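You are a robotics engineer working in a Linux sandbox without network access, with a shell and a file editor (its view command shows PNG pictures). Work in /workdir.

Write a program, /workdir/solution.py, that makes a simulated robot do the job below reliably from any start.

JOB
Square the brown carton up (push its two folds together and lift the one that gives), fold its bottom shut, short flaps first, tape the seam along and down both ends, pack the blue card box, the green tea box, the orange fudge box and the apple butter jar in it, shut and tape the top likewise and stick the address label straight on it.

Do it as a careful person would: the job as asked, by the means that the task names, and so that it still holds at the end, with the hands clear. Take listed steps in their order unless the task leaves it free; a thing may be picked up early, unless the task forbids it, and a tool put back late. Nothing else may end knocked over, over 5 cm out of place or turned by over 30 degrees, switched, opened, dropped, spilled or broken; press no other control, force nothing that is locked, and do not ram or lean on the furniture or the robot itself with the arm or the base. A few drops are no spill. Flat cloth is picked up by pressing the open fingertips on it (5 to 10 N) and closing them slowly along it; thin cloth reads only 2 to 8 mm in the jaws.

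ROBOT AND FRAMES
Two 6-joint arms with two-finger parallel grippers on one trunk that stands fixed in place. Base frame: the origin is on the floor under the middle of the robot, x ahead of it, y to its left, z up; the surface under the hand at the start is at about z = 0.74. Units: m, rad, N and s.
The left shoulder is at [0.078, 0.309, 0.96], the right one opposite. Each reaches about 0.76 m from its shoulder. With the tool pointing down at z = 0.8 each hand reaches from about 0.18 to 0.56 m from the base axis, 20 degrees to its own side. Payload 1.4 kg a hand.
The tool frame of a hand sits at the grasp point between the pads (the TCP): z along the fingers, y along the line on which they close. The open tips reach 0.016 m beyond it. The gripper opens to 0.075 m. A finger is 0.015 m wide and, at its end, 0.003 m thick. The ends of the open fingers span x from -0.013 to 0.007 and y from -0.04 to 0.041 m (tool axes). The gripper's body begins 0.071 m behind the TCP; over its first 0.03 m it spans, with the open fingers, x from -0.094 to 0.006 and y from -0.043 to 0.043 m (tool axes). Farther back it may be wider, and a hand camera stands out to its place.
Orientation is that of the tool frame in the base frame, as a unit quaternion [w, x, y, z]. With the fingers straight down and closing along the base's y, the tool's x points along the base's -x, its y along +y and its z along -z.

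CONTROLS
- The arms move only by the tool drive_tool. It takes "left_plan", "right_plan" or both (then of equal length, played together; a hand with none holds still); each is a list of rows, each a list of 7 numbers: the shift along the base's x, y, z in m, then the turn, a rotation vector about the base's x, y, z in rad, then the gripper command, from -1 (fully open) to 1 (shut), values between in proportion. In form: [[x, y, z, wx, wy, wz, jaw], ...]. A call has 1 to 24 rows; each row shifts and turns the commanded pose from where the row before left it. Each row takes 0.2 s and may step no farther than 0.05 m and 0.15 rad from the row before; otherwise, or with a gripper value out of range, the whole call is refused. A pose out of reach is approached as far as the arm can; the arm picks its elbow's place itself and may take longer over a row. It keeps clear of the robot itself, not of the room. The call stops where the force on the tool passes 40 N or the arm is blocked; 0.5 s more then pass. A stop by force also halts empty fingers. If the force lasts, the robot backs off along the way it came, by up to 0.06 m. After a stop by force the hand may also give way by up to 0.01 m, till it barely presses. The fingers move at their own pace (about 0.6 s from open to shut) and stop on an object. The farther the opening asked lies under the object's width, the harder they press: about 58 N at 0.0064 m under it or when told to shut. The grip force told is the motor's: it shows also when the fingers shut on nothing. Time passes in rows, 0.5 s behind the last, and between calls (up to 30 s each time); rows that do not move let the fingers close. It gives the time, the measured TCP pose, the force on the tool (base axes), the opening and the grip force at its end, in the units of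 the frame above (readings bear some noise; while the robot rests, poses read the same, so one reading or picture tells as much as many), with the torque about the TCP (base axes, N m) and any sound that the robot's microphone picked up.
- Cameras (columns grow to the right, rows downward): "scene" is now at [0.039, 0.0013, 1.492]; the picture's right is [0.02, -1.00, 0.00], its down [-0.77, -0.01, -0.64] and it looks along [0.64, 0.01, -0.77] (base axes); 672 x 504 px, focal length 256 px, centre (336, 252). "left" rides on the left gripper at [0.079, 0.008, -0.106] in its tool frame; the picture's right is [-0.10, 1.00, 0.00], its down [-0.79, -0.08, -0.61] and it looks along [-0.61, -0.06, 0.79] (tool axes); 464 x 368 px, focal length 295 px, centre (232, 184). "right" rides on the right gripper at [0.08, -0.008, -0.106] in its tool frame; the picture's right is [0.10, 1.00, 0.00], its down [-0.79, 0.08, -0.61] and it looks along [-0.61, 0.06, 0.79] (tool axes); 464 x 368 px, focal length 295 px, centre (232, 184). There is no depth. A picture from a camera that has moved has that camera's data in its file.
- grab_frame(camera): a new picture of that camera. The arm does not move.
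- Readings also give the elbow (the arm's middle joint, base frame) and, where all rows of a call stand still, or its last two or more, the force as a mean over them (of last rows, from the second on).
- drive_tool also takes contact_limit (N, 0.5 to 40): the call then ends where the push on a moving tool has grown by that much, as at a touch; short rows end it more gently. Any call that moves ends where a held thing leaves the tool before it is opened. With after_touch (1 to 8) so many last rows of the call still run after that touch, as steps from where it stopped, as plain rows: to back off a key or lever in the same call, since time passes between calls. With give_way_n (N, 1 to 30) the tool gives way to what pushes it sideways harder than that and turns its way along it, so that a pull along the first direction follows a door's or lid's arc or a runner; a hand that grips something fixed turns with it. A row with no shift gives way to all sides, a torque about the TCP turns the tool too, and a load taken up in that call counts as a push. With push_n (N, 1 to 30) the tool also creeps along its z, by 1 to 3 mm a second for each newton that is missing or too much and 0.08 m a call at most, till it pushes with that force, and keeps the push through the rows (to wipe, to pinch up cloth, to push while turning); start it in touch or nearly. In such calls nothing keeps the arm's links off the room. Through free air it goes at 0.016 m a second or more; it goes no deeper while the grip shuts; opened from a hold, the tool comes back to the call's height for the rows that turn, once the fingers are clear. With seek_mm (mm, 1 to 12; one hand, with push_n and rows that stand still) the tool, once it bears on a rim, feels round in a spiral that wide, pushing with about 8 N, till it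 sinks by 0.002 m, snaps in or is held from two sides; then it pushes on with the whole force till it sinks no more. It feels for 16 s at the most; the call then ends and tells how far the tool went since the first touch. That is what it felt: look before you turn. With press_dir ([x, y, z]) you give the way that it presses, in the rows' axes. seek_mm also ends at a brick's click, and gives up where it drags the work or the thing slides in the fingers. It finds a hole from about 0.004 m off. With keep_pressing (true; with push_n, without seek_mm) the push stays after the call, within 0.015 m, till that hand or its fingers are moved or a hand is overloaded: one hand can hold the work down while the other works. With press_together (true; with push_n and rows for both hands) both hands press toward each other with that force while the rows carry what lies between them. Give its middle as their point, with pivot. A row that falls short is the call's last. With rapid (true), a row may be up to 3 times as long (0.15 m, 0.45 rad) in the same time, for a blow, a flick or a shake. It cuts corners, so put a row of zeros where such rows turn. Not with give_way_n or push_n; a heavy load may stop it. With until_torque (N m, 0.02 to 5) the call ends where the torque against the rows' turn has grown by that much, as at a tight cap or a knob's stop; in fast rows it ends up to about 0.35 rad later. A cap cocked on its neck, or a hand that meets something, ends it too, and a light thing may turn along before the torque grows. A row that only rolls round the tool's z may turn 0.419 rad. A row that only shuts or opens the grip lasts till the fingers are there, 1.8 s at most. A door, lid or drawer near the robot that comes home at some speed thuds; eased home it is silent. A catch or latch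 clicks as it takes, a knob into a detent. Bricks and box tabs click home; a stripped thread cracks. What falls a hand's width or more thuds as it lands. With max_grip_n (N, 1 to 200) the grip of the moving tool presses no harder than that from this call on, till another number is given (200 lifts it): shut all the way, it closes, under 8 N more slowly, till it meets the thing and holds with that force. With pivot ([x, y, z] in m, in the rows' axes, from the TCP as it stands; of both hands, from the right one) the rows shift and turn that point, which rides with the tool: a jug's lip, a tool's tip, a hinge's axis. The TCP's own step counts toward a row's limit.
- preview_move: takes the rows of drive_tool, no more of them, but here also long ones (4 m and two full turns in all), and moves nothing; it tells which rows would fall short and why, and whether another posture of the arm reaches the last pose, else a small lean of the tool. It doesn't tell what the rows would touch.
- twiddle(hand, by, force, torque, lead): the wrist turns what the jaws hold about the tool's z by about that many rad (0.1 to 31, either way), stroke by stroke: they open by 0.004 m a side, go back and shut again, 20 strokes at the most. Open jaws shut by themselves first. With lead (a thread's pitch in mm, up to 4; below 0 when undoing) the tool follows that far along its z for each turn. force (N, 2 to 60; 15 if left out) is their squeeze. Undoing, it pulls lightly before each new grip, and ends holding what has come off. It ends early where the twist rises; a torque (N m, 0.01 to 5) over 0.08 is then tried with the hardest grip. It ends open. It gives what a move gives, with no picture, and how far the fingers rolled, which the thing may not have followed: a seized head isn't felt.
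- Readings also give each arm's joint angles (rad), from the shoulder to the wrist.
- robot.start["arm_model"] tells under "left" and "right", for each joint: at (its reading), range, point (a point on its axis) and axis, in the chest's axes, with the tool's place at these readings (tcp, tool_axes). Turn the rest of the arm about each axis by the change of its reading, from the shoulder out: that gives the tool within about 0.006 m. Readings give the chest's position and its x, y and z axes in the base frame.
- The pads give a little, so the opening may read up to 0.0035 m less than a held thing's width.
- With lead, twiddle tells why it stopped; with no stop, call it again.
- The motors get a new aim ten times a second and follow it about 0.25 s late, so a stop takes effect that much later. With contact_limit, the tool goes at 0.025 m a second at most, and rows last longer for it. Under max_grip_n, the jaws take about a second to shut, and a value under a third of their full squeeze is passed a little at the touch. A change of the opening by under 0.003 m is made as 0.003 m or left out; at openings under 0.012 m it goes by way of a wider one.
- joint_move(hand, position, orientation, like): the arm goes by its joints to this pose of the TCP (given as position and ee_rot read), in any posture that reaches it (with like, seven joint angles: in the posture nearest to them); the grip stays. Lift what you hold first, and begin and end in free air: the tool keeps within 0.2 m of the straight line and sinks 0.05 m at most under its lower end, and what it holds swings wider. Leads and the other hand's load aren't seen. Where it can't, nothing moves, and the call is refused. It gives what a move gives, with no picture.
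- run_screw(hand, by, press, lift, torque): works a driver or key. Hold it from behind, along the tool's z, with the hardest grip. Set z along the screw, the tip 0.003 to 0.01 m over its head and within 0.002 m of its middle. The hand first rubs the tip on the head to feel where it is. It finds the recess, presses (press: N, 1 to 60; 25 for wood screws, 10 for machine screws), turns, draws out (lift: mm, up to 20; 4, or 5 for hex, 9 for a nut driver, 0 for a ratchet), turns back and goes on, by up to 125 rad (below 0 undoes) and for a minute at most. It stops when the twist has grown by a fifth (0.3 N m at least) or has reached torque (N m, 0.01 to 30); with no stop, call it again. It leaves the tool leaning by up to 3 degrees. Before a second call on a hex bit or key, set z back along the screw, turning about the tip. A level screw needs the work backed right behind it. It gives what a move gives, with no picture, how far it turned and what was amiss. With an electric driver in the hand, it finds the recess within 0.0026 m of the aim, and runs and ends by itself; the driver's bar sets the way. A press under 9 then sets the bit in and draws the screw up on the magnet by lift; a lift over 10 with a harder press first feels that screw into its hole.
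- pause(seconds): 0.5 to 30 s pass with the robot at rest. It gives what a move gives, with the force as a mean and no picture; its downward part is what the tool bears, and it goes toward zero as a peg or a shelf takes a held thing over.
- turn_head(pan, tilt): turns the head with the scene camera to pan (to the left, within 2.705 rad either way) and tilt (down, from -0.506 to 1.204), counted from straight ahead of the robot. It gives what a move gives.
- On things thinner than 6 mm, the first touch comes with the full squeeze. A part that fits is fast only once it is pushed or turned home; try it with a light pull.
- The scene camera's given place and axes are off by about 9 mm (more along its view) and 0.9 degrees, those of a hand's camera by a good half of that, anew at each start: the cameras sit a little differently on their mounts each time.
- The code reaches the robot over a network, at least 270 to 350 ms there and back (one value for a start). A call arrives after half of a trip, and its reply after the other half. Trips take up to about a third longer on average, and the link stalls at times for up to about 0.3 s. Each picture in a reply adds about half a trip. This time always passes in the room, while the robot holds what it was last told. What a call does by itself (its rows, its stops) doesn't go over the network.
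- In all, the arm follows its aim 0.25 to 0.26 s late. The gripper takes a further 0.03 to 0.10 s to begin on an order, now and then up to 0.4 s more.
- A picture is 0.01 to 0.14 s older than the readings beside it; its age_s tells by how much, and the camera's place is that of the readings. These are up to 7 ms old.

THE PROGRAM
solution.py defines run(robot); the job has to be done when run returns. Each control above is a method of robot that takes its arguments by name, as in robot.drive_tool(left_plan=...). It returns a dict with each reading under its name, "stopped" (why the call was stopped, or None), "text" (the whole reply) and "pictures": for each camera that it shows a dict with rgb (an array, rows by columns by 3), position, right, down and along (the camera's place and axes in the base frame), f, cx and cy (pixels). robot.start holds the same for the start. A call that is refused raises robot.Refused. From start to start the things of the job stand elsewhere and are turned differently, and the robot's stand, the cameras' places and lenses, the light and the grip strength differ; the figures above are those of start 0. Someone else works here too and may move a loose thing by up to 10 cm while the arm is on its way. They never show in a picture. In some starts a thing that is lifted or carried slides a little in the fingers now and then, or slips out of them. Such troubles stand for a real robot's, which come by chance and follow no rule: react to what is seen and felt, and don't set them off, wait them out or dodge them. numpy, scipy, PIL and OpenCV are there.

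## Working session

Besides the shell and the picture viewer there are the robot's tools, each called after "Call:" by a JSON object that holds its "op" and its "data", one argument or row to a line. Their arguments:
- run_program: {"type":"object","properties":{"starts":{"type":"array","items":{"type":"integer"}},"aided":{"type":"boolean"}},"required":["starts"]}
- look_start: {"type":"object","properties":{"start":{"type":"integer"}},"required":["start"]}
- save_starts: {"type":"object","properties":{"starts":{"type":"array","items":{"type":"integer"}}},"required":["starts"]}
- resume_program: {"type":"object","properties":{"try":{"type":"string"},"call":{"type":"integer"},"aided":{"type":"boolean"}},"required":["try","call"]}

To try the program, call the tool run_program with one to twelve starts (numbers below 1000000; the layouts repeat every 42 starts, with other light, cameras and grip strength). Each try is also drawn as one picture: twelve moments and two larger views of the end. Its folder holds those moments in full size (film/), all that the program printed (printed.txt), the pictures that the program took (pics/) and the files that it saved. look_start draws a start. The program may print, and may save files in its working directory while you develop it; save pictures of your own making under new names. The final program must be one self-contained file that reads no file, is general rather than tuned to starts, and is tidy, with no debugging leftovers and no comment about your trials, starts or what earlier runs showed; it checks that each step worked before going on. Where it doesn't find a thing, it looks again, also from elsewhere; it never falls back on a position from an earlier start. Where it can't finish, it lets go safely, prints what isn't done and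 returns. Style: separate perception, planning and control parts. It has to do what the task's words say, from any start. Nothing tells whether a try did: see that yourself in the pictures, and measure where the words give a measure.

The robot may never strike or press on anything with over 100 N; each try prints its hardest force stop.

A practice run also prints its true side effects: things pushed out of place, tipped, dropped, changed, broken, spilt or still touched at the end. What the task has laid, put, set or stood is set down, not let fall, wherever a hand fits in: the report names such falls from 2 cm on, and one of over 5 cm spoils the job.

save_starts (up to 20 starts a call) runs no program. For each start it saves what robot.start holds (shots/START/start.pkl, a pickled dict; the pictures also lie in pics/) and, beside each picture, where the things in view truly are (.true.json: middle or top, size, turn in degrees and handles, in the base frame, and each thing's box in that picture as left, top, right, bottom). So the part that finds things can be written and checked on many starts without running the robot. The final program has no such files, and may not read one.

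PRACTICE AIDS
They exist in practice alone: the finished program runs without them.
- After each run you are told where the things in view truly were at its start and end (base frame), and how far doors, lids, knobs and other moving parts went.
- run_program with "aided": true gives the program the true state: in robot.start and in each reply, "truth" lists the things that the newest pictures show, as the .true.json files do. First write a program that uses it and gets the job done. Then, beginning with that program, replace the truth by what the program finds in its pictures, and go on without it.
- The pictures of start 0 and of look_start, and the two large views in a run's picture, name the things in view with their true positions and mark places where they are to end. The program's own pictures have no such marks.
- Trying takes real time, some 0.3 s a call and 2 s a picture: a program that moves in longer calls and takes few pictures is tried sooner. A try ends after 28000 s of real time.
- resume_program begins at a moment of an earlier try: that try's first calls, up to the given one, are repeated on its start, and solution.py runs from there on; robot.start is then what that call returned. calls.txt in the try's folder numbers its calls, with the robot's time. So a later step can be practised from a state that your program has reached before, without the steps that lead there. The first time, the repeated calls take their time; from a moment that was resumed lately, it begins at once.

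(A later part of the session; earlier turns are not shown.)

```bash
cd /workdir && sed -n 175,400p src/60_scripts.py
```

```text
                       phase(first, V(0.03, 0.015, 0, 0), V(rise, 0, 0, 0), V(0, 0, 0, 5)),
                       phase(frames, 0, 0, 5),
                       phase(last, V(0, 0.015, 0.03), V(0, 0, rise)))
        room = room.beside(plan.paths[1])
    return plan


def plan_tumble(carton, tube, room):
    """Lift the carton by its upper near corners, so that it swings over, and lay it on its far wall."""
    angles = np.arange(0, 91, 7.5)
    shares = ramp(angles, 5, 45)
    half = (Carton.WIDE + Carton.CARD) / 2
    lift = np.interp(angles, (0, 15, 40, 50, 85, 90), (0, 0.01, 0.01, -0.003, -0.003, 0))
    pivots = carton.toward(tube, shares).child(
        vectors(half * (1 - shares) - (Carton.WALL / 2 + Carton.FLAP) * shares, 0, lift))
    tipped = pivots.child(NIL, Ry(angles))
    grips = Frame(tipped.at(0.022 - 2 * half, 0, carton.rim.origin[2] - TABLE_Z - 0.02), pivots.axes)
    body = carton.frame.child(V(half, 0, 0)).local(carton.points())
    return plan_ends(grips, room) + sweep(room, tipped.place(body[:, None]))


def flap_keys(outward, rest, angles, lever, along, clear=0.005, force=1.0):
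    """Points, in the rim's frame, and pushes of a fingertip behind the flap that rests on the given side."""
    short = outward[1] != 0
    hinge = outward * (Carton.LONG if short else Carton.WIDE) / 2 - short * 0.004 * UP
    angles, lever, along, clear, force = (np.asarray(value, float)[..., None]
                                          for value in (angles, lever, along, clear, force))
    blade, back = cosd(angles) * UP - sind(angles) * outward, cosd(angles) * outward + sind(angles) * UP
    moment = (0.28 + 0.05 * np.radians(angles) if short else 0.41) * ramp(angles - rest, -4, 14 + 0.45 * rest)
    if rest < 45:
        push = force * moment / lever * (0.1 * ramp(angles, 90, 60) * blade - back)     # lest the tip slide to the hinge
    else:
        push = force * moment / lever * -UP / np.maximum(sind(angles), 0.7)             # nothing may be holding the carton
    return hinge + along * np.abs(np.cross(outward, UP)) + lever * blade + clear * back, push


NEAR, FAR, TO_LEFT, TO_RIGHT = V(-1, 0, 0), V(1, 0, 0), V(0, 1, 0), V(0, -1, 0)


def steadied(carton):
    return replace(carton, shear=90, right=38)


def plan_steadying(carton, target, room):
    """The right hand pinches its short flap, slides the carton to its place and folds the flap part way.

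    That keeps the carton square; pushed on its flaps alone, it would fold flat again.
    """
    lean, along = choices((15, 5, 25, 35), (0, -0.02, 0.02, -0.035))
    frames = carton.toward(target, np.linspace(0, 1, 4)).child(carton.frame.local(carton.rim.origin))

    def phase(rim, angle, gap, rise=0.0):
        flap = rim.child(V(0, -Carton.LONG / 2, -0.004), Rx(-angle))
        return Path(RIGHT, vectors(along, 0, Carton.FLAP - 0.011 + rise), tilted(lean), gap, spot=NIL).within(flap)
    boxes = replace(target, near=0, far=0).boxes()
    placed = room.touching(*boxes[:5], boxes[6])
    return (choose(((lean - 15) / 20) ** 2 + (along / 0.05) ** 2,
                   (room.touching(*carton.boxes()), phase(carton.rim, carton.right, 0.06, V(0.045, 0))),
                   (room, phase(frames, carton.right, 0)),
                   (placed, phase(target.rim, V(12, 24, 36, 48, steadied(target).right), 0)),
                   (placed, phase(target.rim, V(33, 29), 0.03, V(0, 0.045))))
            + sweep(room, frames.place(carton.rim.local(carton.points())[:, None])))


HOLD_GAP = 0.056
LONG_ARC = np.r_[-6, np.arange(0, 91, 10)]
SPRUNG = 53                             # the angle to which a folded long flap goes back


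def plan_short_flaps(carton, room, *beside):
    """The left hand, astride the far flap, folds its short flap and holds it; the right bends its one well over."""
    rim, boxes = carton.rim, replace(carton, near=0, far=0).boxes()
    room = room.touching(*boxes[:4], boxes[4])
    askew, last = choices((0, -7, 7), (70, 64))

    def left(angle, clear=0.004, force=1.0, outside=0.012, extra=NIL):
        lever = np.interp(angle, (0, 90), (0.062, 0.047))
        points, pushes = flap_keys(TO_LEFT, carton.left, angle, lever, Carton.WIDE / 2 + outside - HOLD_GAP, clear, force)
        turn = Rz(askew) @ tilted(0, -60 - (last - 60) * ramp(angle, 0, 90), -90)
        return room.beside(*beside), Path(LEFT, points, turn, HOLD_GAP, pushes + extra, (0.003, -HOLD_GAP / 2, 0.016)).within(rim)
    angles = np.linspace(-6, 90, 11)
    plan = choose((askew / 7) ** 2 + (70 - last) / 4, left(V(-6, -6), V(0.045, 0.015)), left(angles),
                  left(V(102), force=0, outside=0.005, extra=downward(15)))

    lean, inward, upright, roll = choices((15, 30, 45), (45, 32, 20), (8, 18), (90, 70, 50))
    shared = room.touching(boxes[6]).beside(plan.paths[2])

    def right(angle, clear=0.005, force=1.0, shift=NIL):
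        share = np.interp(angle, (0, 90, 140), (0, 0.6, 1))
        lever = np.interp(angle, (100, 150), (0.055, 0.062))
        points, pushes = flap_keys(TO_RIGHT, 24, angle, lever, share * (upright - 8) / 500, clear, force)
        turn = tilted(lean + (upright - lean) * share, inward + (10 - inward) * ramp(angle, 30, 140), roll)
        return shared, Path(RIGHT, points + shift, turn, 0, pushes).within(rim)
    return plan + choose((lean / 60) ** 2 + ((45 - inward) / 25) ** 2 + ((90 - roll) / 50) ** 2,
                         right(V(10, 10), V(0.025, 0.012), 0, shift=np.outer((0.04, 0), UP)),
                         right(angles[2:]),
                         right(np.arange(100, 157, 8)),
                         right(V(145, 125, 100, 80, 70), V(0.005, 0.005, 0.005, 0.005, 0.03), 0))


def plan_near_flap(carton, room, *beside):
    """The right hand folds the near flap and stays astride its edge.

    An unbent flap is pushed in line with the left hand, lest the carton spin; a bent one is pressed down clear of it.
    """
    left_by, last = choices((0, 10, -10, -20), (33, 27, 40))
    boxes, bent = replace(carton, far=0).boxes(), carton.near >= 45
    shared = room.touching(*boxes[:4], boxes[6]).beside(*beside)

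    def phase(angle, clear=0.003, force=1.0, extra=NIL, shift=NIL):
        lever = np.interp(angle, (30, 90), (0.063, 0.05))
        points, pushes = flap_keys(NEAR, carton.near, angle, lever, 0.01 if bent else 0.075, clear, force)
        turn = Rz(left_by) @ tilted(45 - (45 - last) * ramp(angle, 10, 80), 0, 90)
        return shared, Path(RIGHT, points + shift, turn, OPEN, pushes + extra, (0, -OPEN / 2, 0.016)).within(carton.rim)
    return choose((left_by / 12) ** 2 + abs(last - 33) / 10,
                  phase(V(-6, -6), V(0.035, 0.015), shift=np.outer((0.04, 0), UP)),
                  phase(LONG_ARC),
                  phase(V(90), 0.002, 0, downward(14 * bent)),
                  phase(V(90, 90), V(0.01, 0.05), 0, shift=np.outer((0.005, 0.03), NEAR)))


def plan_long_flaps(carton, room, *beside):
    """While the right hand holds the near flap, the left folds the far one, pushing toward it, and holds both."""
    plan = plan_near_flap(carton, room, *beside)
    askew, left_by = choices((0, -15, 15, -30), (-48, -40, -56))
    shared = room.touching(*carton.boxes()[:4]).beside(plan.paths[2])

    def phase(angle, clear=0.003, force=1.0, extra=NIL):
        points, pushes = flap_keys(FAR, carton.far, angle, np.interp(angle, (45, 90), (0.055, 0.057)), 0.06, clear, force)
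        return shared, Path(LEFT, points, Rz(askew) @ tilted(0, left_by, -90), HOLD_GAP,
                            pushes + 0.35 * pushes[..., :1] * TO_LEFT + extra, (0, HOLD_GAP / 2, 0.016)).within(carton.rim)
    plan += choose((askew / 20) ** 2 + ((left_by + 48) / 12) ** 2,
                   phase(V(-6), 0.01), phase(LONG_ARC), phase(V(90), 0.002, 0, downward(17)))
    hold = plan.paths[-1]
    plan.paths[-1] = replace(hold, points=hold.tcp() + hold.turns @ TIP, spot=TIP)
    return plan


def plan_holding(carton, room):
    """The left hand presses down the long flaps, which may have sprung back."""
    askew, left_by = choices((0, -15, 15, -30), (-48, -40, -56))
    path = Path(LEFT, vectors(-0.002, 0.06, V(0.085, 0.05, 0.002, 0.002)), Rz(askew) @ tilted(0, left_by, -90), HOLD_GAP,
                downward([0, 0, 0, 17])).within(carton.rim)
    return choose((askew / 20) ** 2 + ((left_by + 48) / 12) ** 2, (room.touching(*carton.boxes()[:4]), path))


GUN_GRASP = Frame(V(-0.187, 0.0325, Gun.MIDDLE - 0.004), tilted(8, 0, 180))
GUN_GAP = 0.062


def in_hand(thing, grasp):
    """Points of a thing in the frame of the tool that has it by the given grasp."""
    return grasp.local(thing.frame.local(thing.points(0.06)))


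def grasping(arm, frame, grasp, gap, *rises):
    """The tool at a grasp of the thing with the given frame, raised by each of the heights."""
    return Path(arm, grasp.origin, grasp.axes, gap, spot=NIL).within(frame).shifted(np.outer(rises, UP))


def plan_gun_lift(gun, room):
    """Take the gun by its handle, as it is held for taping."""
    grasp = Frame(GUN_GRASP.origin[None, None], GUN_GRASP.axes)
    held = in_hand(gun, GUN_GRASP)
    return choose([0], (room.touching(*gun.boxes()[1:]), grasping(RIGHT, gun.frame, grasp, GUN_GAP, 0.09, 0)),
                  (room, replace(grasping(RIGHT, gun.frame, grasp, 0, 0.02, 0.1), held=held)))


def plan_gun_slide(gun, target, room):
    """Slide the gun along the table by its handle."""
    roll, lean = choices((0, 180), (10, 22, 35))
    grasp = Frame(GUN_GRASP.origin + vectors(-0.03 * (roll == 0), 0, 0), tilted(lean, 0, roll))
    frames = gun.toward(target, np.linspace(0, 1, 9))
    return (choose((lean / 30) ** 2, (room.touching(*gun.boxes()[1:]), grasping(RIGHT, gun.frame, grasp, GUN_GAP, 0.09, 0)),
                   (room, grasping(RIGHT, frames, grasp, 0, 0.002)),
                   (room, grasping(RIGHT, target.frame, grasp, GUN_GAP, 0, 0.09)))
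            + sweep(room, frames.place(gun.frame.local(gun.points(0.03))[:, None])[:, 1:]))


def plan_gun_pull(gun, room):
    """Reach over the handle of a gun that is too far off and draw it nearer."""
    lean, askew = choices((20, 30, 40, 50), (0, -15, 15))
    handle = gun.handle().at(0.03, 0, 0)
    side = -np.sign(gun.frame.local(RIGHT.root)[1])
    turn = Rz(heading(handle - RIGHT.root) + askew) @ tilted(lean)
    across = side * (0.012 + sind(lean) / cosd(lean) * V(-0.01, 0.024, 0.024, 0.024, -0.01)
                     + V(0.014, 0.014, -0.05, -0.038, -0.038))
    path = Path(RIGHT, handle + gun.frame.along(0, across, V(0.045, -0.008, -0.008, -0.008, 0.045)), turn)
    return choose((lean / 30) ** 2 + (askew / 20) ** 2, (room.touching(*gun.boxes()), path[:, :2]), (room, path[:, 2:]))


def plan_taping(carton, grasp, room):
    """Roll the tape up the right wall, along the seam and down the left wall, where it is cut."""
    rim, top = carton.rim, replace(carton, near=90, right=90, far=90, left=90).boxes()[:8]
    wall = Carton.LONG / 2 + 0.015
    upright = np.array([(0, 0, -1), (0, -1, 0), (-1, 0, 0)], float)
    held = in_hand(Gun(0, 0, 0), grasp)
    room = room.touching(*top)
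    lowest, = choices((45, 48, 55))

    def phase(*keys):
        y, z, share, sideways, down = np.array(keys, float).T
        turn = Rx((lowest - 92) * share + 2) @ upright @ grasp.axes
        return room, Path(RIGHT, vectors(0, y, z), turn, 0, vectors(0, sideways, -down),
                          grasp.local(Gun.MIDDLE * UP), held).within(rim)
    plan = choose((lowest - 45) / 2,
                  phase((-wall - 0.035, 0.03, 0, 0, 0), (-wall - 0.03, -0.048, 0, 0, 0), (-wall - 0.008, -0.05, 0, 0, 0)),
                  phase(*[(-wall, -0.05, 0, 1.5, 0)] * 2),
                  phase((-wall, -0.05, 0, 5.4, 0), (-wall, -0.008, 0, 5.4, 0)),
                  phase((-wall - 0.004, -0.006, 0, 0, 0), (-wall - 0.004, 0.012, 0, 0, 0), (-0.118, 0.02, 0, 0, 0),
                        (-0.105, 0.02, 0, 0, 0)),
                  phase((-0.105, 0.014, 0, 0, 6), (-0.03, 0.014, 0.05, 0, 6)),
                  phase((0.08, 0.014, 0.8, 0, 6), (0.098, 0.014, 0.8, 0, 6), (0.098, 0.014, 0.8, 0, 1.5)),
                  phase((0.1, 0.018, 0.8, 0, 0), (0.122, 0.018, 0.85, 0, 0), (wall + 0.006, 0.005, 0.9, 0, 0),
                        (wall + 0.006, -0.008, 1, 0, 0)),
                  phase((wall, -0.008, 1, -6.5, 0), (wall, -0.05, 1, -6.5, 0), (wall, -0.05, 0.65, -5, 0)),
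                  phase((wall + 0.015, -0.04, 0.8, 0, 0), (wall + 0.015, 0.05, 0.6, 0, 0), (-0.12, 0.06, 0, 0, 0)))

    toward, tilt, roll, y = choices((45, 30, 60), (45, 58, 70), range(0, 360, 30), (0.05, 0.075))
    press = Path(LEFT, vectors(0.06, y, V(0.035, 0.008, 0.002)), Rz(toward) @ tilted(-tilt, 0, roll), 0,
                 downward([0, 0, 20])).within(rim)
    gun = plan.paths[4][-1:] + plan.paths[5][:1]
    return plan + choose(20 * (y - 0.05) + ((tilt - 45) / 20) ** 2, (room.beside(gun.divided([4]), *plan.paths[6:]), press))


def good_grasp(good, spin, lean, left=0.0, deepest=0.022):
```

```bash
cd /workdir && grep -A32 "# fold the top" runs/110_start109/log.txt | cut -c1-150; echo; grep -A50 "# fold the top" runs/110_start105/log.txt | cut -c1-150; cat dv.py; cat e_job.py | head -120
```

```text
# fold the top shut 626 1301s
 C 443 -137 36 up s90 [0 0 0 0]  ~ -1,-1,0 
 C 451 -128 34 up s90 [-2 38 1 -1]  ~ -0,-1,-0 
 C 445 -119 33 up s90 [-2 101 1 107]  ~ -2,1,1 
 C 445 -119 33 up s90 [46 101 1 107]  ~ -2,1,1 
# tape the top 755 1524s
 C 445 -119 33 up s90 [90 101 90 90]  ~ -1,1,0 
 grasp 11.0 -29.0
Trying to tape the top: the left hand has no room for the move.
 C 445 -118 33 up s90 [53 90 53 90]  ~ -1,1,-0 
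 C 445 -119 33 up s90 [90 101 90 90]  ~ -1,0,0 
 grasp 6.0 -1.0
 C 445 -118 33 up s90 [90 90 90 90]  ~ -0,-0,-0 
# stick the label on 879 1760s
 C 445 -118 33 up s90 [90 90 90 90]  ~ -0,-0,0 
 C 445 -118 34 up s90 [90 90 90 90]  ~ -0,-1,-0 
# put the tape gun back 918 1861s
The carton is packed, taped and labelled.

# fold the top shut 777 1688s
 C 464 -110 37 up s90 [0 0 0 0]  ~ -0,-0,-0 
 C 469 -111 38 up s90 [-1 38 1 -2]  ~ -0,0,0 
 C 470 -112 37 up s90 [-1 96 1 107]  ~ -1,1,1 
 C 470 -112 36 up s90 [45 96 1 107]  ~ -1,1,1 
# tape the top 897 1895s
 C 470 -112 36 up s90 [90 96 90 90]  ~ -0,1,1 
 grasp 9.0 -2.0
['right hand out of reach, approached as far as the arm can: row 1 (row 1: the arm would meet the other arm; short by 0.005 m and 0.017 rad)']
Trying to tape the top: the right arm fell short.
 C 469 -111 37 up s90 [90 90 90 90]  ~ 0,0,0 
 C 469 -111 37 up s90 [90 96 90 90]  ~ 0,1,0 
 grasp 9.0 -2.0
['right hand out of reach, approached as far as the arm can: row 1 (row 1: the arm would meet the other arm; short by 0.006 m and 0.017 rad)']
Trying to tape the top: the right arm fell short.
 C 469 -110 37 up s90 [90 90 90 90]  ~ 0,-0,0 
 C 469 -111 37 up s90 [90 96 90 90]  ~ 0,0,1 
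Trying to tape the top: the left hand has no room for the move.
 C 469 -110 37 up s90 [53 90 53 90]  ~ 0,-0,-0 
 C 469 -111 37 up s90 [90 96 90 90]  ~ 0,-0,0 
 grasp 8.0 -2.0
['right hand out of reach, approached as far as the arm can: row 1 (row 1: the arm would meet the other arm; short by 0.006 m and 0.017 rad)']
Trying to tape the top: the right arm fell short.
 C 468 -110 37 up s90 [90 90 90 90]  ~ 1,-0,0 
 C 469 -111 37 up s90 [90 96 90 90]  ~ 0,0,1 
 grasp 7.0 -2.0
 C 468 -110 37 up s90 [90 90 90 90]  ~ 0,0,0 
# stick the label on 1245 2540s
 C 468 -110 37 up s90 [90 90 90 90]  ~ 0,0,0 
 C 467 -109 37 up s90 [90 90 90 90]  ~ 1,-1,0 
# put the tape gun back 1285 2647s
The carton is packed, taped and labelled.
import pickle,glob,cv2,numpy as np
def logs(run,start='*'):
    for d in sorted(glob.glob(f'/workdir/runs/{run}_start{start}'),key=lambda d:int(d.split('start')[1])):
        try: L=pickle.load(open(d+'/log.pkl','rb'))
        except FileNotFoundError: continue
        for e in L: e['pic']['rgb']=cv2.imdecode(e['pic']['rgb'],1); e['T']={t['name']:t for t in e.get('truth') or []}
        import core as c; W={}
        for e in L: w=W.setdefault(e['camera'],[]); w.append(c.table_colour(c.Camera.of(e['pic']),e['pic']['rgb']) if len(w)<12 else w[len(w)%12]); e['white']=np.median(w,0)
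        yield int(d.split('start')[1]),L
def mont(ims,c,name='a'):
    ims=list(ims)
    while len(ims)%c: ims.append(ims[0]*0)
    cv2.imwrite(f'/workdir/v/{name}.png',np.vstack([np.hstack(ims[i:i+c]) for i in range(0,len(ims),c)])[...,::-1])
def pose(e,a):
    from core import Frame,V,Rotation
    w,x,y,z=e[a.name+'_ee_rot']; return Frame(V(*e[a.name+'_position']),Rotation.from_quat([x,y,z,w]).as_matrix())
def joints(e,a): return np.array(e[a.name+'_joint angles'])[[0,1,3,4,5,6]]
np.set_printoptions(precision=1,suppress=True,linewidth=200)
def view_of(e):
    """the view and state that the program had at a logged picture"""
    import core as c
    c.ROBOT=None; S=c.loads(e['state']); cam=c.Camera.of(e['pic']); C=c.Calibration(); C.unknowns=S['unknowns']
    for a,x in zip(c.ARMS,S['errors']): a.errors=x
    if e['camera']=='scene':
        v=c.View(C.camera(cam),e['pic']['rgb'],e['white']); v.hidden|=v.mask([c.PLATFORM.corners()],2)
        for a in c.ARMS: v.hide(*a.balls(joints(e,a),e[a.name+'_finger_gap']))
    else:
        a=c.LEFT if e['camera']=='left' else c.RIGHT; read=pose(e,a); true=c.Frame(*a.chain(joints(e,a))[:2])
        v=c.View(c.replace(cam,origin=true.place(read.local(cam.origin)),axes=true.axes@read.axes.T@cam.axes),e['pic']['rgb'],e['white'])
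        x,r=a.balls(joints(e,a),e[a.name+'_finger_gap']); v.hide(x[:len(c.HAND)-5],r[:len(c.HAND)-5]-.004)
    return v,S['scene']
def overlay(v,rgb,things,z=2,dim=True):
    im=cv2.resize(rgb,None,fx=z,fy=z,interpolation=cv2.INTER_CUBIC)
    if dim: m=cv2.resize(np.uint8(v.hidden),None,fx=z,fy=z)>0; im[m]=im[m]//2+np.uint8([0,0,60])
    for t,col in things:
        for h in (t.hulls() if t else []): cv2.polylines(im,[cv2.convexHull(np.int32((v.project(h)+.5)*z*16-8))],True,col,1,cv2.LINE_AA,4)
    return im
def check(run,step):
    """the job as it stood at a checkpoint"""
    import core as c
    c.ROBOT=None; c.DevJob=type('DevJob',(c.Job,),{}); c.DevEye=type('DevEye',(c.Eye,),{})
    C=pickle.load(open(sorted(glob.glob('/workdir/runs/%s*'%run))[-1]+'/checks.pkl','rb')); k,=[k for k in C if k.startswith(step)]
    job,err=c.loads(C[k][1])
    for a,x in zip(c.ARMS,err): a.errors=x
    return job
import builtins
def print(*a,**k):
    s=' '.join(map(str,a)); open('log.txt','a').write(s+'\n')
    if PEEK or FINE or s[0] not in ' #': builtins.print(*(['@%d'%ROBOT.n] if s[0] not in ' #' else []),s[:700])
class DevEye(Eye):
    def thing(s,thing,view=None):
        try: seen=Eye.thing(s,thing,view)
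        except Setback: seen=None
        t=true_thing(ROBOT.truth,thing)
        if t and (seen is None or seen.apart(t)>.006 or abs(wrapped(seen.yaw-t.yaw,180))>4 and not isinstance(t,(Jar,FallenJar))): print(' ~',thing.name[:5],diff(seen,t))
        if seen is None and not(ORACLE and t): raise Setback('not seen')
        return t if ORACLE and t else seen
    def carton(s,shapes,view=None,**free):
        try: seen=Eye.carton(s,shapes,view,**free)
        except Setback: seen=None
        t,e=true_carton(ROBOT.truth,replace(shapes[0],shear=seen.shear) if seen and free else shapes[0])
        if t: print(' C',brief(t),'res%.0f'%(e*1000) if e>.004 else '','~',diff(seen,t),'s%.0f'%seen.shear if seen and free else '')
        if seen is None and not(ORACLE and t): raise Setback('not seen')
        if ORACLE and t:
            like=seen if seen and seen.standing==t.standing else shapes[0]
            s.scene.carton=replace(like,x=t.x,y=t.y,yaw=t.yaw,standing=t.standing,shear=t.shear if free else like.shear)
        return s.scene.carton
    def confirm(s,thing,arm=None):
        try: off=Eye.confirm(s,thing,arm); moved=False
        except Setback: moved=True
        t,e=true_carton(ROBOT.truth,thing) if isinstance(thing,Carton) else (true_thing(ROBOT.truth,thing),0)
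        if moved or t and t.apart(thing)>.006: print(' c',ROBOT.n,thing.name[:6],'MOVED' if moved else '',diff(t,thing),'res%.0f'%(e*1000) if e>.004 else '')
        if (moved if not(ORACLE and t) else t.apart(thing)>.014): raise Setback('moved')
        if arm: print(' h',ROBOT.n,thing.name[:6],arm.name[0],'%.0f'%(off@s.driver.pose(arm).axes[:,1]*1000),'x%.0f'%(off@s.driver.pose(arm).axes[:,0]*1000))
        return off
    def gun_grasp(s,before):
        g=Eye.gun_grasp(s,before); print(' grasp',(g.origin-GUN_GRASP.origin)[0]*1000//1,np.degrees(turn_between(GUN_GRASP.axes,g.axes)[1])//1); return g
def peek(d,tag,arms):
    ROBOT.grab_frame(camera='scene'); S=ROBOT.job.scene; t,e=true_carton(ROBOT.truth,S.carton); W=S.carton.frame.axes
    o=' '.join(a.name[0]+str(np.int32(np.round(W.T@d.error(a)*1000))).replace(' ',',').replace(',,',',').replace(',,',',').replace('[,','[') for a in arms)
    print('  ',ROBOT.n,tag,o,(brief(t) if e<.012 else TILT) if t else '','res%.0f'%(e*1000) if t and .012>e>.004 else '',*extra(d),*[f'{k}x{n}' for k,n in d.heard.items() if k]); 
def extra(d):
    T=ROBOT.truth; S=ROBOT.job.scene; rim=S.carton.rim
    if d.load[RIGHT] and 'red tape gun' in T and d.key[RIGHT].spot[0]>.1:
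        t=T['red tape gun']; G=d.pose(RIGHT).axes@GUN_GRASP.axes.T; v=V(*t['centre'])-t['handles'][0]; a=G@V(.0935,.017,0); G=turn_of(np.cross(a,v)/length(a)/length(v))@G
        c=true_carton(T,S.carton)[0]; rim=c.rim if c else rim; p=rim.local(V(*t['centre'])+G@V(.1405,-.0495,0))
        yield 'roller %d,%d,%d'%tuple(p*1000)+' off %d,%d,%d'%tuple(1000*rim.axes.T@(rim.place(p)-d.where(RIGHT,d.key[RIGHT].spot)))
    if ROBOT.note.startswith('pack'):
        t=T.get(ROBOT.note[9:])
        if t: yield 'good %d,%d,%d'%tuple(1000*S.carton.frame.local(V(*t['centre'])))+' y%d t%d'%(wrapped(t['yaw']-S.carton.yaw-90,180),t['tilt'])
    if ROBOT.note.startswith('stick') and 'address label' in T:
        t=T['address label']; yield 'label %d,%d,%d'%tuple(1000*rim.local(V(*t['centre'])))+' y%d t%d'%(wrapped(t['yaw']-S.carton.yaw,180),t['tilt'])
def on(names): return any(ROBOT.note.startswith(k) for k in names.split(',') if k)
_follow,_command=Driver.follow,Driver.command
def follow(s,*paths,**k):
    import sys
    line=sys._getframe(1); s.inside=True
    try: _follow(s,*paths,**k)
    finally:
        s.inside=False
        if on(PEEK) and line.f_code.co_name!='relax': peek(s,([n for n,v in line.f_locals.items() if v is paths[0]]+['.'])[0],[p.arm for p in paths])
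def command(s,paths,**k):
    _command(s,paths,**k)
    if on(FINE) and getattr(s,'inside',0): peek(s,'-',[p.arm for p in paths])
Driver.follow,Driver.command=follow,command
class DevJob(Job):
    def attempt(s,name,step):
        if s.skip and name!=s.skip: return True
        s.skip=None; ROBOT.note=name; s.eye.latest=None; s.driver.reading.pop('pictures',0); s.driver.reading.pop('truth',0); s.driver.reading.pop('arm_model',0)
        ROBOT.checks[name]=(ROBOT.n,dumps((s,[a.errors for a in ARMS])))
        if name==STOP: raise KeyboardInterrupt
        print('#',name,ROBOT.n,'%.0fs'%ROBOT.last['time']); s.TRIES=TRIES
        return Job.attempt(s,name,step)
    def recover(s):
        if TRIES>1: Job.recover(s)
def run(robot):
    global ROBOT
    ROBOT=Dev(robot)
    if CHECK:
        job,errors=loads(base64.b64decode(CHECK[2])); job.skip=CHECK[0]
        for k,v in vars(DevJob(ROBOT)).items(): job.__dict__.setdefault(k,v)
        for k,v in vars(DevEye(job.driver)).items(): job.eye.__dict__.setdefault(k,v)
        job.driver.heard=Counter(); job.driver.__dict__.setdefault('bracing',None); ROBOT.job=job
        for a,e in zip(ARMS,errors): a.errors=e
        exec(FIX)
    else:
        job=DevJob(ROBOT); job.skip=None; job.eye=DevEye(job.driver)
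    ROBOT.job=job
    try: job.run()
    except KeyboardInterrupt: pass
    except Exception: print(traceback.format_exc()[-900:])
    ROBOT.save()
```

```bash
cd /workdir && python t_call.py 110 105 940 957 | cut -c1-200; cat src/70_control.py
```

```text
{} 469 -111 37 up s90 [90 90 90 90]
940 drive l 483,-35,878 z11,-84,-52 y82,37,-41 g0.0 f36 r 519,-145,1034 z78,59,-17 y-60,79,0 g21.8 f53  
941 drive l 480,-33,837 z9,-82,-55 y81,38,-44 g0.0 f38 r 519,-145,1034 z78,59,-17 y-60,79,0 g21.8 f53  
942 drive l 480,-33,837 z9,-82,-55 y81,38,-44 g0.0 f37 r 502,-122,1035 z78,59,-17 y-60,78,-7 g21.8 f53 rip 
943 drive l 480,-33,837 z9,-82,-55 y81,38,-44 g0.0 f37 r 486,-100,1036 z79,57,-17 y-59,78,-14 g21.8 f53  
944 drive l 480,-33,837 z9,-82,-55 y81,38,-44 g0.0 f37 r 470,-79,1036 z81,56,-16 y-58,77,-23 g21.8 f53 rip 
945 drive l 480,-33,837 z9,-82,-55 y81,38,-44 g0.0 f37 r 453,-57,1035 z81,55,-16 y-57,76,-30 g21.8 f53 rip 
946 drive l 480,-33,837 z9,-82,-55 y81,38,-44 g0.0 f37 r 435,-36,1034 z82,54,-15 y-55,73,-37 g21.8 f53  
947 drive l 480,-33,837 z9,-82,-55 y81,38,-44 g0.0 f37 r 420,-16,1030 z83,53,-15 y-54,71,-44 g21.8 f53 rip 
948 drive l 480,-33,837 z9,-82,-55 y81,38,-44 g0.0 f37 r 404,6,1025 z83,52,-15 y-51,68,-50 g21.8 f53 rip 
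949 drive l 480,-33,837 z9,-82,-55 y81,38,-44 g0.0 f37 r 388,25,1020 z84,51,-14 y-49,65,-57 g21.8 f53 rip 
950 drive l 480,-33,837 z9,-82,-55 y81,38,-44 g0.0 f37 r 380,35,1019 z84,51,-14 y-49,64,-58 g21.8 f53  
951 drive l 480,-33,837 z9,-82,-55 y81,38,-44 g0.0 f37 r 376,40,1021 z84,51,-13 y-48,64,-58 g21.8 f53  
952 drive l 480,-33,837 z9,-82,-55 y81,38,-44 g0.0 f37 r 376,41,1023 z84,51,-13 y-48,65,-57 g21.8 f53  
953 drive l 480,-33,837 z9,-82,-55 y81,38,-44 g0.0 f37 r 370,52,1031 z84,52,-12 y-49,65,-57 g21.8 f53  
954 drive l 480,-33,837 z9,-82,-55 y81,38,-44 g0.0 f38 r 362,61,1024 z84,51,-13 y-48,64,-59 g21.8 f53  
955 drive l 480,-33,837 z9,-82,-55 y81,38,-44 g0.0 f37 r 361,61,1024 z84,51,-13 y-48,64,-59 g21.8 f54  
956 drive l 482,-36,848 z9,-83,-53 y82,37,-43 g0.0 f37 r 361,61,1024 z84,51,-13 y-48,64,-59 g21.8 f53  
957 drive l 482,-36,848 z9,-83,-53 y82,37,-43 g0.0 f38 r 362,61,1026 z84,51,-12 y-48,64,-58 g21.8 f53  
# ======================================================================================
# Control
# ======================================================================================

class Driver:
    """Moves the arms along paths. A push is made by aiming beyond the place with the soft joints."""

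    def __init__(self, robot):
        self.robot = robot
        self.reading = dict(robot.start)
        self.heard = Counter()
        self.aim = {arm: self.read_pose(arm) for arm in ARMS}       # what the robot has last been told
        self.key = {arm: Path(arm, self.where(arm), self.pose(arm).axes, self.gap(arm)) for arm in ARMS}
        self.bias, self.give = dict.fromkeys(ARMS, NIL), dict.fromkeys(ARMS, NIL)
        self.load = dict.fromkeys(ARMS)         # weight and its centre in the tool frame
        self.bracing = None                     # the arm that takes up the other's push, till the next move

    def joints(self, arm):
        return np.array(self.reading[f'{arm.name}_joint angles'])[[0, 1, 3, 4, 5, 6]]

    def pose(self, arm):
        return Frame(*arm.chain(self.joints(arm))[:2])

    def read_pose(self, arm):
        """The pose as the robot reckons it, in which its rows count."""
        w, x, y, z = self.reading[f'{arm.name}_ee_rot']
        return Frame(V(*self.reading[f'{arm.name}_position']), Rotation.from_quat([x, y, z, w]).as_matrix())

    def gap(self, arm):
        return self.reading[f'{arm.name}_finger_gap']

    def is_parked(self, arm):
        return np.abs(self.joints(arm) - Arm.PARKED).max() < 0.15

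    def where(self, arm, spot=TIP):
        return self.pose(arm).place(spot)

    def here(self, arm):
        """The hand's measured pose as a path of one key."""
        key, pose = self.key[arm], self.pose(arm)
        return replace(key, points=pose.place(key.spot), turns=pose.axes, pushes=NIL)

    def error(self, arm):
        """From where the hand's spot is to where it should be."""
        key = self.key[arm]
        return key.points[0] - self.where(arm, key.spot)

    def restart(self, arm):
        """Go on from where the hand is."""
        self.key[arm], self.bias[arm], self.give[arm] = self.here(arm), NIL, NIL

    def call(self, name, **arguments):
        try:
            reply = getattr(self.robot, name)(**arguments)
        except self.robot.Refused as refusal:
            raise Setback(f'{name} was refused: {refusal}') from None
        self.reading.update(reply)
        self.heard.update((reply.get('heard') or '').split(', '))
        return reply

    def pause(self, seconds):
        self.call('pause', seconds=seconds)

    def command(self, paths, **options):
        """Send the keys of the paths, which are close together, as rows."""
        if self.bracing and all(path.arm is not self.bracing for path in paths):
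            paths = [*paths, self.key[self.bracing][[0] * len(paths[0])]]
        courses, self.bracing = {}, None
        for path in paths:
            arm = path.arm
            joints = replace(path, pushes=path.pushes + self.bias[arm]).aims()[0]
            if self.load[arm]:
                weight, centre = self.load[arm]
                joints = joints + weight * arm.jacobian(path.joints()[0], centre)[..., 2] / Arm.STIFFNESS
            tcp, turns = arm.ideal(joints.clip(Arm.LOW + (0.02, 0.02, 0.4, 0.02, 0.1, 0.02), Arm.HIGH - 0.02))[:2]
            courses[arm] = (Path(arm, self.aim[arm].origin, self.aim[arm].axes, path.gaps[0], spot=NIL)
                            + Path(arm, tcp, turns, path.gaps, spot=NIL))
        counts = np.max([course.steps(0.048) for course in courses.values()], 0)
        courses = {arm: course[:1] + course.divided(counts) for arm, course in courses.items()}
        for first in range(0, counts.sum(), 24):
            plans = {}
            for arm, course in courses.items():
                part = course[first:first + 25]
                plans[f'{arm.name}_plan'] = np.c_[np.diff(part.points, axis=0),
                                                  turn_between(part.turns[:-1], part.turns[1:]),
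                                                  np.clip(1 - 2 * part.gaps[1:] / OPEN, -1, 1)].tolist()
            reply = self.call('drive_tool', **plans, **options)
            if reply['stopped']:
                for arm in ARMS:
                    self.aim[arm] = self.read_pose(arm)
                    self.restart(arm)
                raise Setback(reply['stopped'])
            short = re.findall(r'(\w+) hand out of reach.*?row (\d+).*?short by ([\d.]+) m and ([\d.]+) rad', reply['text'])
            for arm, course in courses.items():
                self.note_aim(arm, course[first:first + 25], short)
            if short:
                raise Shortfall(f'the {short[0][0]} arm fell short')
        for path in paths:
            self.key[path.arm] = path[-1:].shifted(-self.give[path.arm])

    def note_aim(self, arm, rows, short):
        """The robot's aim stays where the rows got to; a row that falls short is the last, and is gone only in part."""
        if short:
            rows = rows[:int(short[0][1]) + 1]
            self.restart(arm)
        shift, turn = rows.points[-2] - rows.points[-1], turn_between(rows.turns[-1], rows.turns[-2])
        lacking = max([0, *(min(max(float(metres) / (length(shift) + 1e-3), float(angle) / (length(turn) + 0.05)), 1)
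                            for name, _, metres, angle in short if name == arm.name)])
        self.aim[arm] = Frame(rows.points[-1] + lacking * shift, turn_of(lacking * turn) @ rows.turns[-1])

    def follow(self, *paths, step=0.02, every=200, steer=(), press=(), guard=None, until=None):
        """Go along the paths together, looking at the readings after every so many rows.

        Arms in steer are brought back to their paths. Arms in press are steered across their push
        and go along it as far as it takes to keep it up. A lag over guard is a setback, and the
        sound named in until ends the move.
        """
        courses = [self.key[path.arm] + path for path in paths]
        if any(course[1:].joints()[1].min() < -0.02 for course in courses):
            raise Setback('the move is out of reach')
        counts = np.max([course.steps(step) for course in courses], 0)
        courses = [course.divided(counts) for course in courses]
        for first in range(0, counts.sum(), every):
            for course in courses:
                self.swing_bias(course.arm, course.pushes[first])
            self.command([course[first:first + every].shifted(self.give[course.arm]) for course in courses])
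            for path in paths:
                if guard and length(self.error(path.arm)) > guard:
                    raise Setback(f'the {path.arm.name} hand met something')
                if path.arm in steer or path.arm in press:
                    self.correct(path.arm, path.arm in press)
            if until in self.heard:
                break

    def bear(self, path, guard=0.025, keep=0.6):
        """Push a stiff crease along a path, and wait where it lags. The other hand takes up the push.

        Of what had to be added to the push at one key, only a share is kept for the next.
        """
        arm, holder = path.arm, other(path.arm)
        course = self.key[arm] + path
        course = course.divided(course.steps(0.012))
        self.felt(holder)
        held = self.key[holder].shifted(-self.error(holder) * (1, 1, 0))
        share = 0.8 * (length(held.pushes[0]) > 1 or 0.001 < self.gap(holder) < 0.01)
        for key in (course[i:i + 1] for i in range(len(course))):
            self.swing_bias(arm, key.pushes[0])
            self.bias[arm] = keep * self.bias[arm]
            for _ in range(4):
                back = share * (key.pushes + self.bias[arm]) * (1, 1, 0)
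                self.command([key, replace(held, pushes=held.pushes - back)])
                self.bracing, self.key[holder], lag = holder, held, length(self.error(arm))
                self.correct(arm)
                self.correct(holder, pressing=True)
                self.give[holder] = NIL
                if lag < 0.009:
                    break
            if lag > guard:
                raise Setback(f'the {arm.name} hand met something')

    def swing_bias(self, arm, push):
        """What a push has lacked turns along with it."""
        before = self.key[arm].pushes[0]
        if min(length(before), length(push)) > 1 and before @ push > 0:
            self.bias[arm] = turn_of(np.cross(before, push) / length(before) / length(push)) @ self.bias[arm]

    def correct(self, arm, pressing=False):
        key, error = self.key[arm], self.error(arm)
        directions = np.eye(3)
        self.give[arm] = NIL
        if pressing and length(key.pushes[0]) > 1:
            normal, *across = np.linalg.svd(key.pushes)[2]
            directions = np.array(across)
            self.bias[arm] = self.bias[arm] - normal * (self.bias[arm] @ normal)
            self.give[arm] = -normal * np.clip(error @ normal, -0.025, 0.025)
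        jacobian = arm.jacobian(self.joints(arm), key.spot) @ directions.T
        softness = jacobian.T @ (jacobian / Arm.STIFFNESS[:, None])
        bias = self.bias[arm] + 0.6 * np.linalg.solve(softness, directions @ error) @ directions
        self.bias[arm] = bias * min(1, (4 if pressing else 7) / max(length(bias), 1e-9))

    def felt(self, arm):
        """How far off its path a pressing hand has met the surface; it goes on from there."""
        give, self.give[arm] = self.give[arm], NIL
        self.key[arm] = self.key[arm].shifted(give)
        return give

    def settle(self, *arms, within=0.0015, tries=5):
        """Work off what friction leaves between free hands and their places."""
        for _ in range(tries):
            off = [arm for arm in arms if length(self.error(arm)) > within]
            if not off:
                break
            for arm in off:
                self.correct(arm)
            self.command([self.key[arm] for arm in off])

    def relax(self, *arms):
        """Stop pushing and stay where the hands are."""
        for arm in arms:
            self.bias[arm] = self.give[arm] = NIL
            self.key[arm] = replace(self.here(arm), pushes=self.key[arm].pushes)
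        self.follow(*[self.here(arm) for arm in arms])

    def unload(self, arm):
        self.load[arm], self.key[arm] = None, replace(self.key[arm], held=None)

    def grip(self, arm, gap, force=200):
        """Move the fingers alone and tell the opening that they come to."""
        self.key[arm] = replace(self.key[arm], gaps=gap)
        jaw = float(np.clip(1 - 2 * gap / OPEN, -1, 1))
        self.call('drive_tool', **{f'{arm.name}_plan': [[0] * 6 + [jaw]]}, max_grip_n=force)
        return self.gap(arm)

    def travel(self, path, room):
        """Go through free air to the first key of a path."""
        arm, goal = path.arm, replace(path[:1], pushes=NIL)
        room = room.solid().beside(self.here(other(arm)))
        gap = max(goal.gaps[0], self.gap(arm)) if goal.held is None else self.gap(arm)
        postures = [self.joints(arm), *room.route(arm, self.joints(arm), goal.joints()[0][0], gap, goal.held)]
        stride = 0.11 if goal.held is None else 0.07
        joints = np.concatenate([[*np.linspace(a, b, int(np.abs(b - a).max() / stride) + 2)[1:], b]
                                 for a, b in zip(postures, postures[1:])])
        tcp, turns = arm.chain(joints)[:2]
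        clear = np.r_[room.clearance(arm, joints[:-1], gap) > 0.025, True]
        gaps = np.where(clear.cumsum() > 0, goal.gaps[0], self.key[arm].gaps[0])    # the jaws wait till they are clear
        self.bias[arm] = self.give[arm] = NIL
        self.command([replace(goal, points=tcp + turns @ goal.spot, turns=turns, gaps=gaps)])
        pose, aim = self.read_pose(arm), self.aim[arm]
        off, skew = pose.origin - aim.origin, turn_between(aim.axes, pose.axes)
        if goal.held is None and length(off) < 0.04:
            share = 0.9 if length(off) > 0.008 or length(skew) > 0.06 else 0.3
            self.aim[arm] = Frame(aim.origin + share * off, turn_of(share * skew) @ aim.axes)
```

```bash
cd /workdir && cat t_call.py; cat src/20_robot.py | sed -n 1,146p
```

```text
"""t_call.py RUN START lo hi [l|r]: hands per call without log.pkl"""
import core as c, dv, numpy as np, pickle, sys
from core import *
run,s,lo,hi=sys.argv[1],*map(int,sys.argv[2:5]); arms=[a for a in ARMS if len(sys.argv)<6 or a.name[0] in sys.argv[5]]
c.ROBOT=None; c.DevJob=type('DevJob',(Job,),{}); c.DevEye=type('DevEye',(Eye,),{})
ch=pickle.load(open(f'runs/{run}_start{s}/checks.pkl','rb')); job,errors=loads([v for v in ch.values() if v[0]<=lo][-1][1])
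for a,e in zip(ARMS,errors): a.errors=e
if job.scene: print({g.name[:4]:(type(g).__name__,g.size,brief(g)) for g in job.scene.goods.values()},brief(job.scene.carton))
for k in pickle.load(open(f'runs/{run}_start{s}/calls.pkl','rb')):
    if not lo<=k[0]<=hi: continue
    if k[1]=='grab_frame': print(k[0],'pic'); continue
    o=[]
    for a in arms:
        q=dv.joints(k[2],a); F=Frame(*a.chain(q)[:2])
        o+=[a.name[0],'%d,%d,%d'%tuple(F.place(TIP)*1000),'z%d,%d,%d'%tuple(F.axes[:,2]*100),'y%d,%d,%d'%tuple(F.axes[:,1]*100),'g%.1f'%(k[2][a.name+'_finger_gap']*1000),'f%.0f'%k[2].get(a.name+'_finger_force',-1)]
    print(k[0],k[1][:5],*o,k[2].get('heard') or '',(k[2].get('stopped') or '')[:40])
# ======================================================================================
# Robot model
# ======================================================================================

DOWN = np.diag([-1.0, 1.0, -1.0])       # fingers down, closing along y, camera toward the robot
TIP = V(0, 0, 0.016)                    # fingertips in the tool frame
OPEN = 0.075
PLATFORM = BASE.box((-0.3, -0.45, 0.6), (0.16, 0.45, 0.893))
TRUNK = BASE.box((-0.1, -0.06, 0.8), (0.055, 0.06, 1.6))

# Balls round one half of a hand: x, y, z, radius and the share of the opening added to y.
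HALF_HAND = np.array(
    [(0, .001, .013, .004, .5), (-.002, .003, -.003, .007, .5), (-.004, .005, -.022, .01, .5),
     (-.005, .009, -.042, .012, .5), (-.028, .008, -.048, .012, .5), (-.006, .011, -.06, .013, .5),
     (-.035, .011, -.062, .012, .5), (-.062, .011, -.066, .01, .5)]
    + [ball for x in (-.009, -.044, -.079)
       for ball in ((x, .03, -.086, .017, 0), (x, .016, -.08, .012, .5))])
HAND = np.vstack([np.stack([HALF_HAND, HALF_HAND * (1, -1, 1, 1, -1)], 1).reshape(-1, 5),
                  [(-.044, 0, -.115, .032, 0), (-.044, 0, -.15, .032, 0), (.08, 0, -.11, .018, 0),
                   (.045, 0, -.115, .009, 0), (.015, 0, -.115, .009, 0)]])
# The ends of the shut fingers: back and front edge, half the thickness and z of some sections.
SECTIONS = [np.array([(x, y, z) for x in (back, front) for y in (-half, half)])
            for back, front, half, z in ((-.005, .005, .002, .016), (-.011, .006, .004, .006),
                                         (-.028, .006, .011, -.019), (-.058, .006, .02, -.045))]
SHUT_FINGERS = [np.vstack(pair) for pair in zip(SECTIONS, SECTIONS[1:])]
FINGER_BALLS = 8                        # the first balls of HAND cover the ends of the fingers
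CAMERA_BALL = len(HAND) - 3


class Arm:
    """Kinematics and bulk of one arm; every method also takes stacks of poses.

    Joints are told as the motors read them. The links stand otherwise, by their sag and by errors
    (of each joint's zero, then of the arm's place) that are found by calibration.
    """

    LOW = V(-2.583, -1.536, 0.035, -1.536, 0.035, -2.059)
    HIGH = V(3.019, 2.059, 3.054, 1.536, 3.107, 2.059)
    STIFFNESS = V(80, 80, 80, 10, 10, 10)
    FLEX = V(0, 0.0008, 0.0009, 0.007, 0.017, 0)
    UPPER, FORE, CRANK, LINK = 0.264, np.hypot(0.245, 0.06), np.arctan2(0.06, 0.245), 0.074
    WRIST_TO_TCP = V(0.0439, 0, 0.1663)
    RADII = V(0.032, 0.035, 0.04, 0.075, 0.05, 0.033, 0.036, 0.03, *[0.04] * 6)
    PARKED = V(-1.5, -0.4, 1.95, 0.9, np.pi / 2, 0)

    def __init__(self, name, side):
        self.name, self.side = name, side
        self.root = V(0.06, 0.3 * side, 0.96)
        self.errors = np.zeros(9)
        self.caution = 0.0                  # more distance to keep from the robot itself

    def sag(self, joints):
        _, lift, bend, nod, sway, _ = np.moveaxis(joints, -1, 0)
        pitch = lift + bend + nod - np.pi / 2
        at_nod = np.cos(pitch) * (1.09 + 0.62 * np.sin(sway))
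        at_bend = at_nod + 4.9 * np.sin(lift + bend - self.CRANK)
        return self.FLEX * np.stack([0 * lift, at_bend + 8.4 * np.sin(lift), at_bend, at_nod,
                                     0.62 * np.cos(sway) * np.sin(pitch), 0 * lift], -1)

    def chain(self, joints, errors=None):
        """TCP, tool axes, and a point on and the direction of each joint's axis."""
        errors = self.errors if errors is None else errors
        tcp, turn, points, axes = self.ideal(joints + errors[:6] + self.sag(joints))
        return tcp + errors[6:], turn, points + errors[6:], axes

    def ideal(self, joints):
        """The chain as the robot reckons it."""
        swing, lift, bend, nod, sway, roll = np.moveaxis(joints, -1, 0)[..., None]
        out = turned(Rz(np.degrees(-self.side * swing[..., 0])), V(1, 0, 0))
        across = np.cross(UP, out)
        shoulder = self.root + 0.02 * out
        elbow = shoulder + self.UPPER * (np.sin(lift) * out + np.cos(lift) * UP)
        fore = lift + bend - self.CRANK
        knuckle = elbow + self.FORE * (np.sin(fore) * out + np.cos(fore) * UP)
        pitch = lift + bend + nod - np.pi / 2
        link, top = np.cos(pitch) * out - np.sin(pitch) * UP, np.sin(pitch) * out + np.cos(pitch) * UP
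        wrist = knuckle + self.LINK * link
        z = np.sin(sway) * link - self.side * np.cos(sway) * across
        x = -np.cos(roll) * top - self.side * np.sin(roll) * np.cross(top, z)
        turn = np.stack([x, np.cross(z, x), z], -1)
        points = np.stack([self.root + 0 * out, shoulder, elbow, knuckle, wrist, wrist], -2)
        axes = np.stack([-self.side * UP + 0 * out, across, across, across,
                         self.side * top, -self.side * z], -2)
        return wrist + turn @ self.WRIST_TO_TCP, turn, points, axes

    def solve(self, tcp, turn):
        """Joint angles for a pose, and their margin from the limits (below 0: out of reach)."""
        wrist = tcp - turn @ self.WRIST_TO_TCP - self.root - self.errors[6:]
        swing = np.arctan2(wrist[..., 1], wrist[..., 0])
        out = vectors(np.cos(swing), np.sin(swing), 0)
        x, z = turn[..., 0], turn[..., 2]
        sway = np.arcsin(np.clip((z * np.cross(UP, out)).sum(-1), -1, 1))
        pitch = np.arctan2(-z[..., 2], (z * out).sum(-1))
        far = length(wrist[..., :2]) - 0.02 - self.LINK * np.cos(pitch)
        high = wrist[..., 2] + self.LINK * np.sin(pitch)
        span = np.hypot(far, high)
        cosine = (span ** 2 - self.UPPER ** 2 - self.FORE ** 2) / (2 * self.UPPER * self.FORE)
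        bend = np.arccos(np.clip(cosine, -1, 1))
        lift = np.arctan2(far, high) - np.arctan2(self.FORE * np.sin(bend),
                                                  self.UPPER + self.FORE * np.cos(bend))
        top = out * np.sin(pitch)[..., None] + UP * np.cos(pitch)[..., None]
        roll = np.arctan2((x * np.cross(top, z)).sum(-1), -(x * top).sum(-1))
        joints = np.stack([-self.side * swing, lift, bend + self.CRANK,
                           pitch - lift - bend - self.CRANK + np.pi / 2,
                           np.pi / 2 + self.side * sway, -self.side * roll], -1)
        joints = joints - self.errors[:6] - self.sag(joints)
        margin = np.minimum(joints - self.LOW, self.HIGH - joints).min(-1)
        margin = np.minimum(margin, (self.UPPER + self.FORE - 0.004 - span) * 10)
        return joints, np.minimum(margin, (length(wrist[..., :2]) - 0.08) * 5)

    def jacobian(self, joints, spot):
        """Shift of a spot on the tool for each joint (6 by 3)."""
        tcp, turn, points, axes = self.chain(joints)
        return np.cross(axes, (tcp + turn @ spot)[..., None, :] - points)

    def balls(self, joints, gap=0.0, held=None, ideal=False):
        """Centres and radii of balls round the hand, what it holds and the arm, in this order."""
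        tcp, turn, points, axes = self.ideal(joints) if ideal else self.chain(joints)
        carried = HAND[:, :4] + np.outer(HAND[:, 4], V(0, gap, 0, 0))
        if held is not None:
            carried = np.vstack([carried, np.c_[held, np.full(len(held), 0.004)]])
        _, shoulder, elbow, knuckle, wrist, _ = np.moveaxis(points, -2, 0)
        bow = np.cross(knuckle - elbow, axes[..., 2, :]) * 0.055 / self.FORE
        top = self.side * axes[..., 4, :]
        links = [wrist, (wrist + knuckle) / 2, knuckle, elbow, elbow + bow,
                 wrist + 0.04 * top, wrist + 0.07 * top, 0.75 * wrist + 0.25 * knuckle + 0.06 * top]
        links += [elbow + (knuckle - elbow) * t + bow * (1 - t) for t in (0.15, 0.35, 0.55, 0.75)]
        links += [shoulder + (elbow - shoulder) * t for t in (0.5, 0.75)]
        centres = tcp[..., None, :] + carried[:, :3] @ np.swapaxes(turn, -1, -2)
        return (np.concatenate([centres, np.stack(links, -2)], -2),
                np.r_[carried[:, 3], self.RADII])

    def leeway(self, aims, gap=0.0, held=None):
        """How far a command stays from those that the robot, by its own reckoning, holds to meet its body."""
        centres, radii = self.balls(aims, gap, held, ideal=True)
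        radii[CAMERA_BALL] += 0.012
        return (np.minimum(PLATFORM.distance(centres), TRUNK.distance(centres)) - radii).min(-1) - self.caution


LEFT, RIGHT = ARMS = Arm('left', 1), Arm('right', -1)


def other(arm):
    return RIGHT if arm is LEFT else LEFT
```

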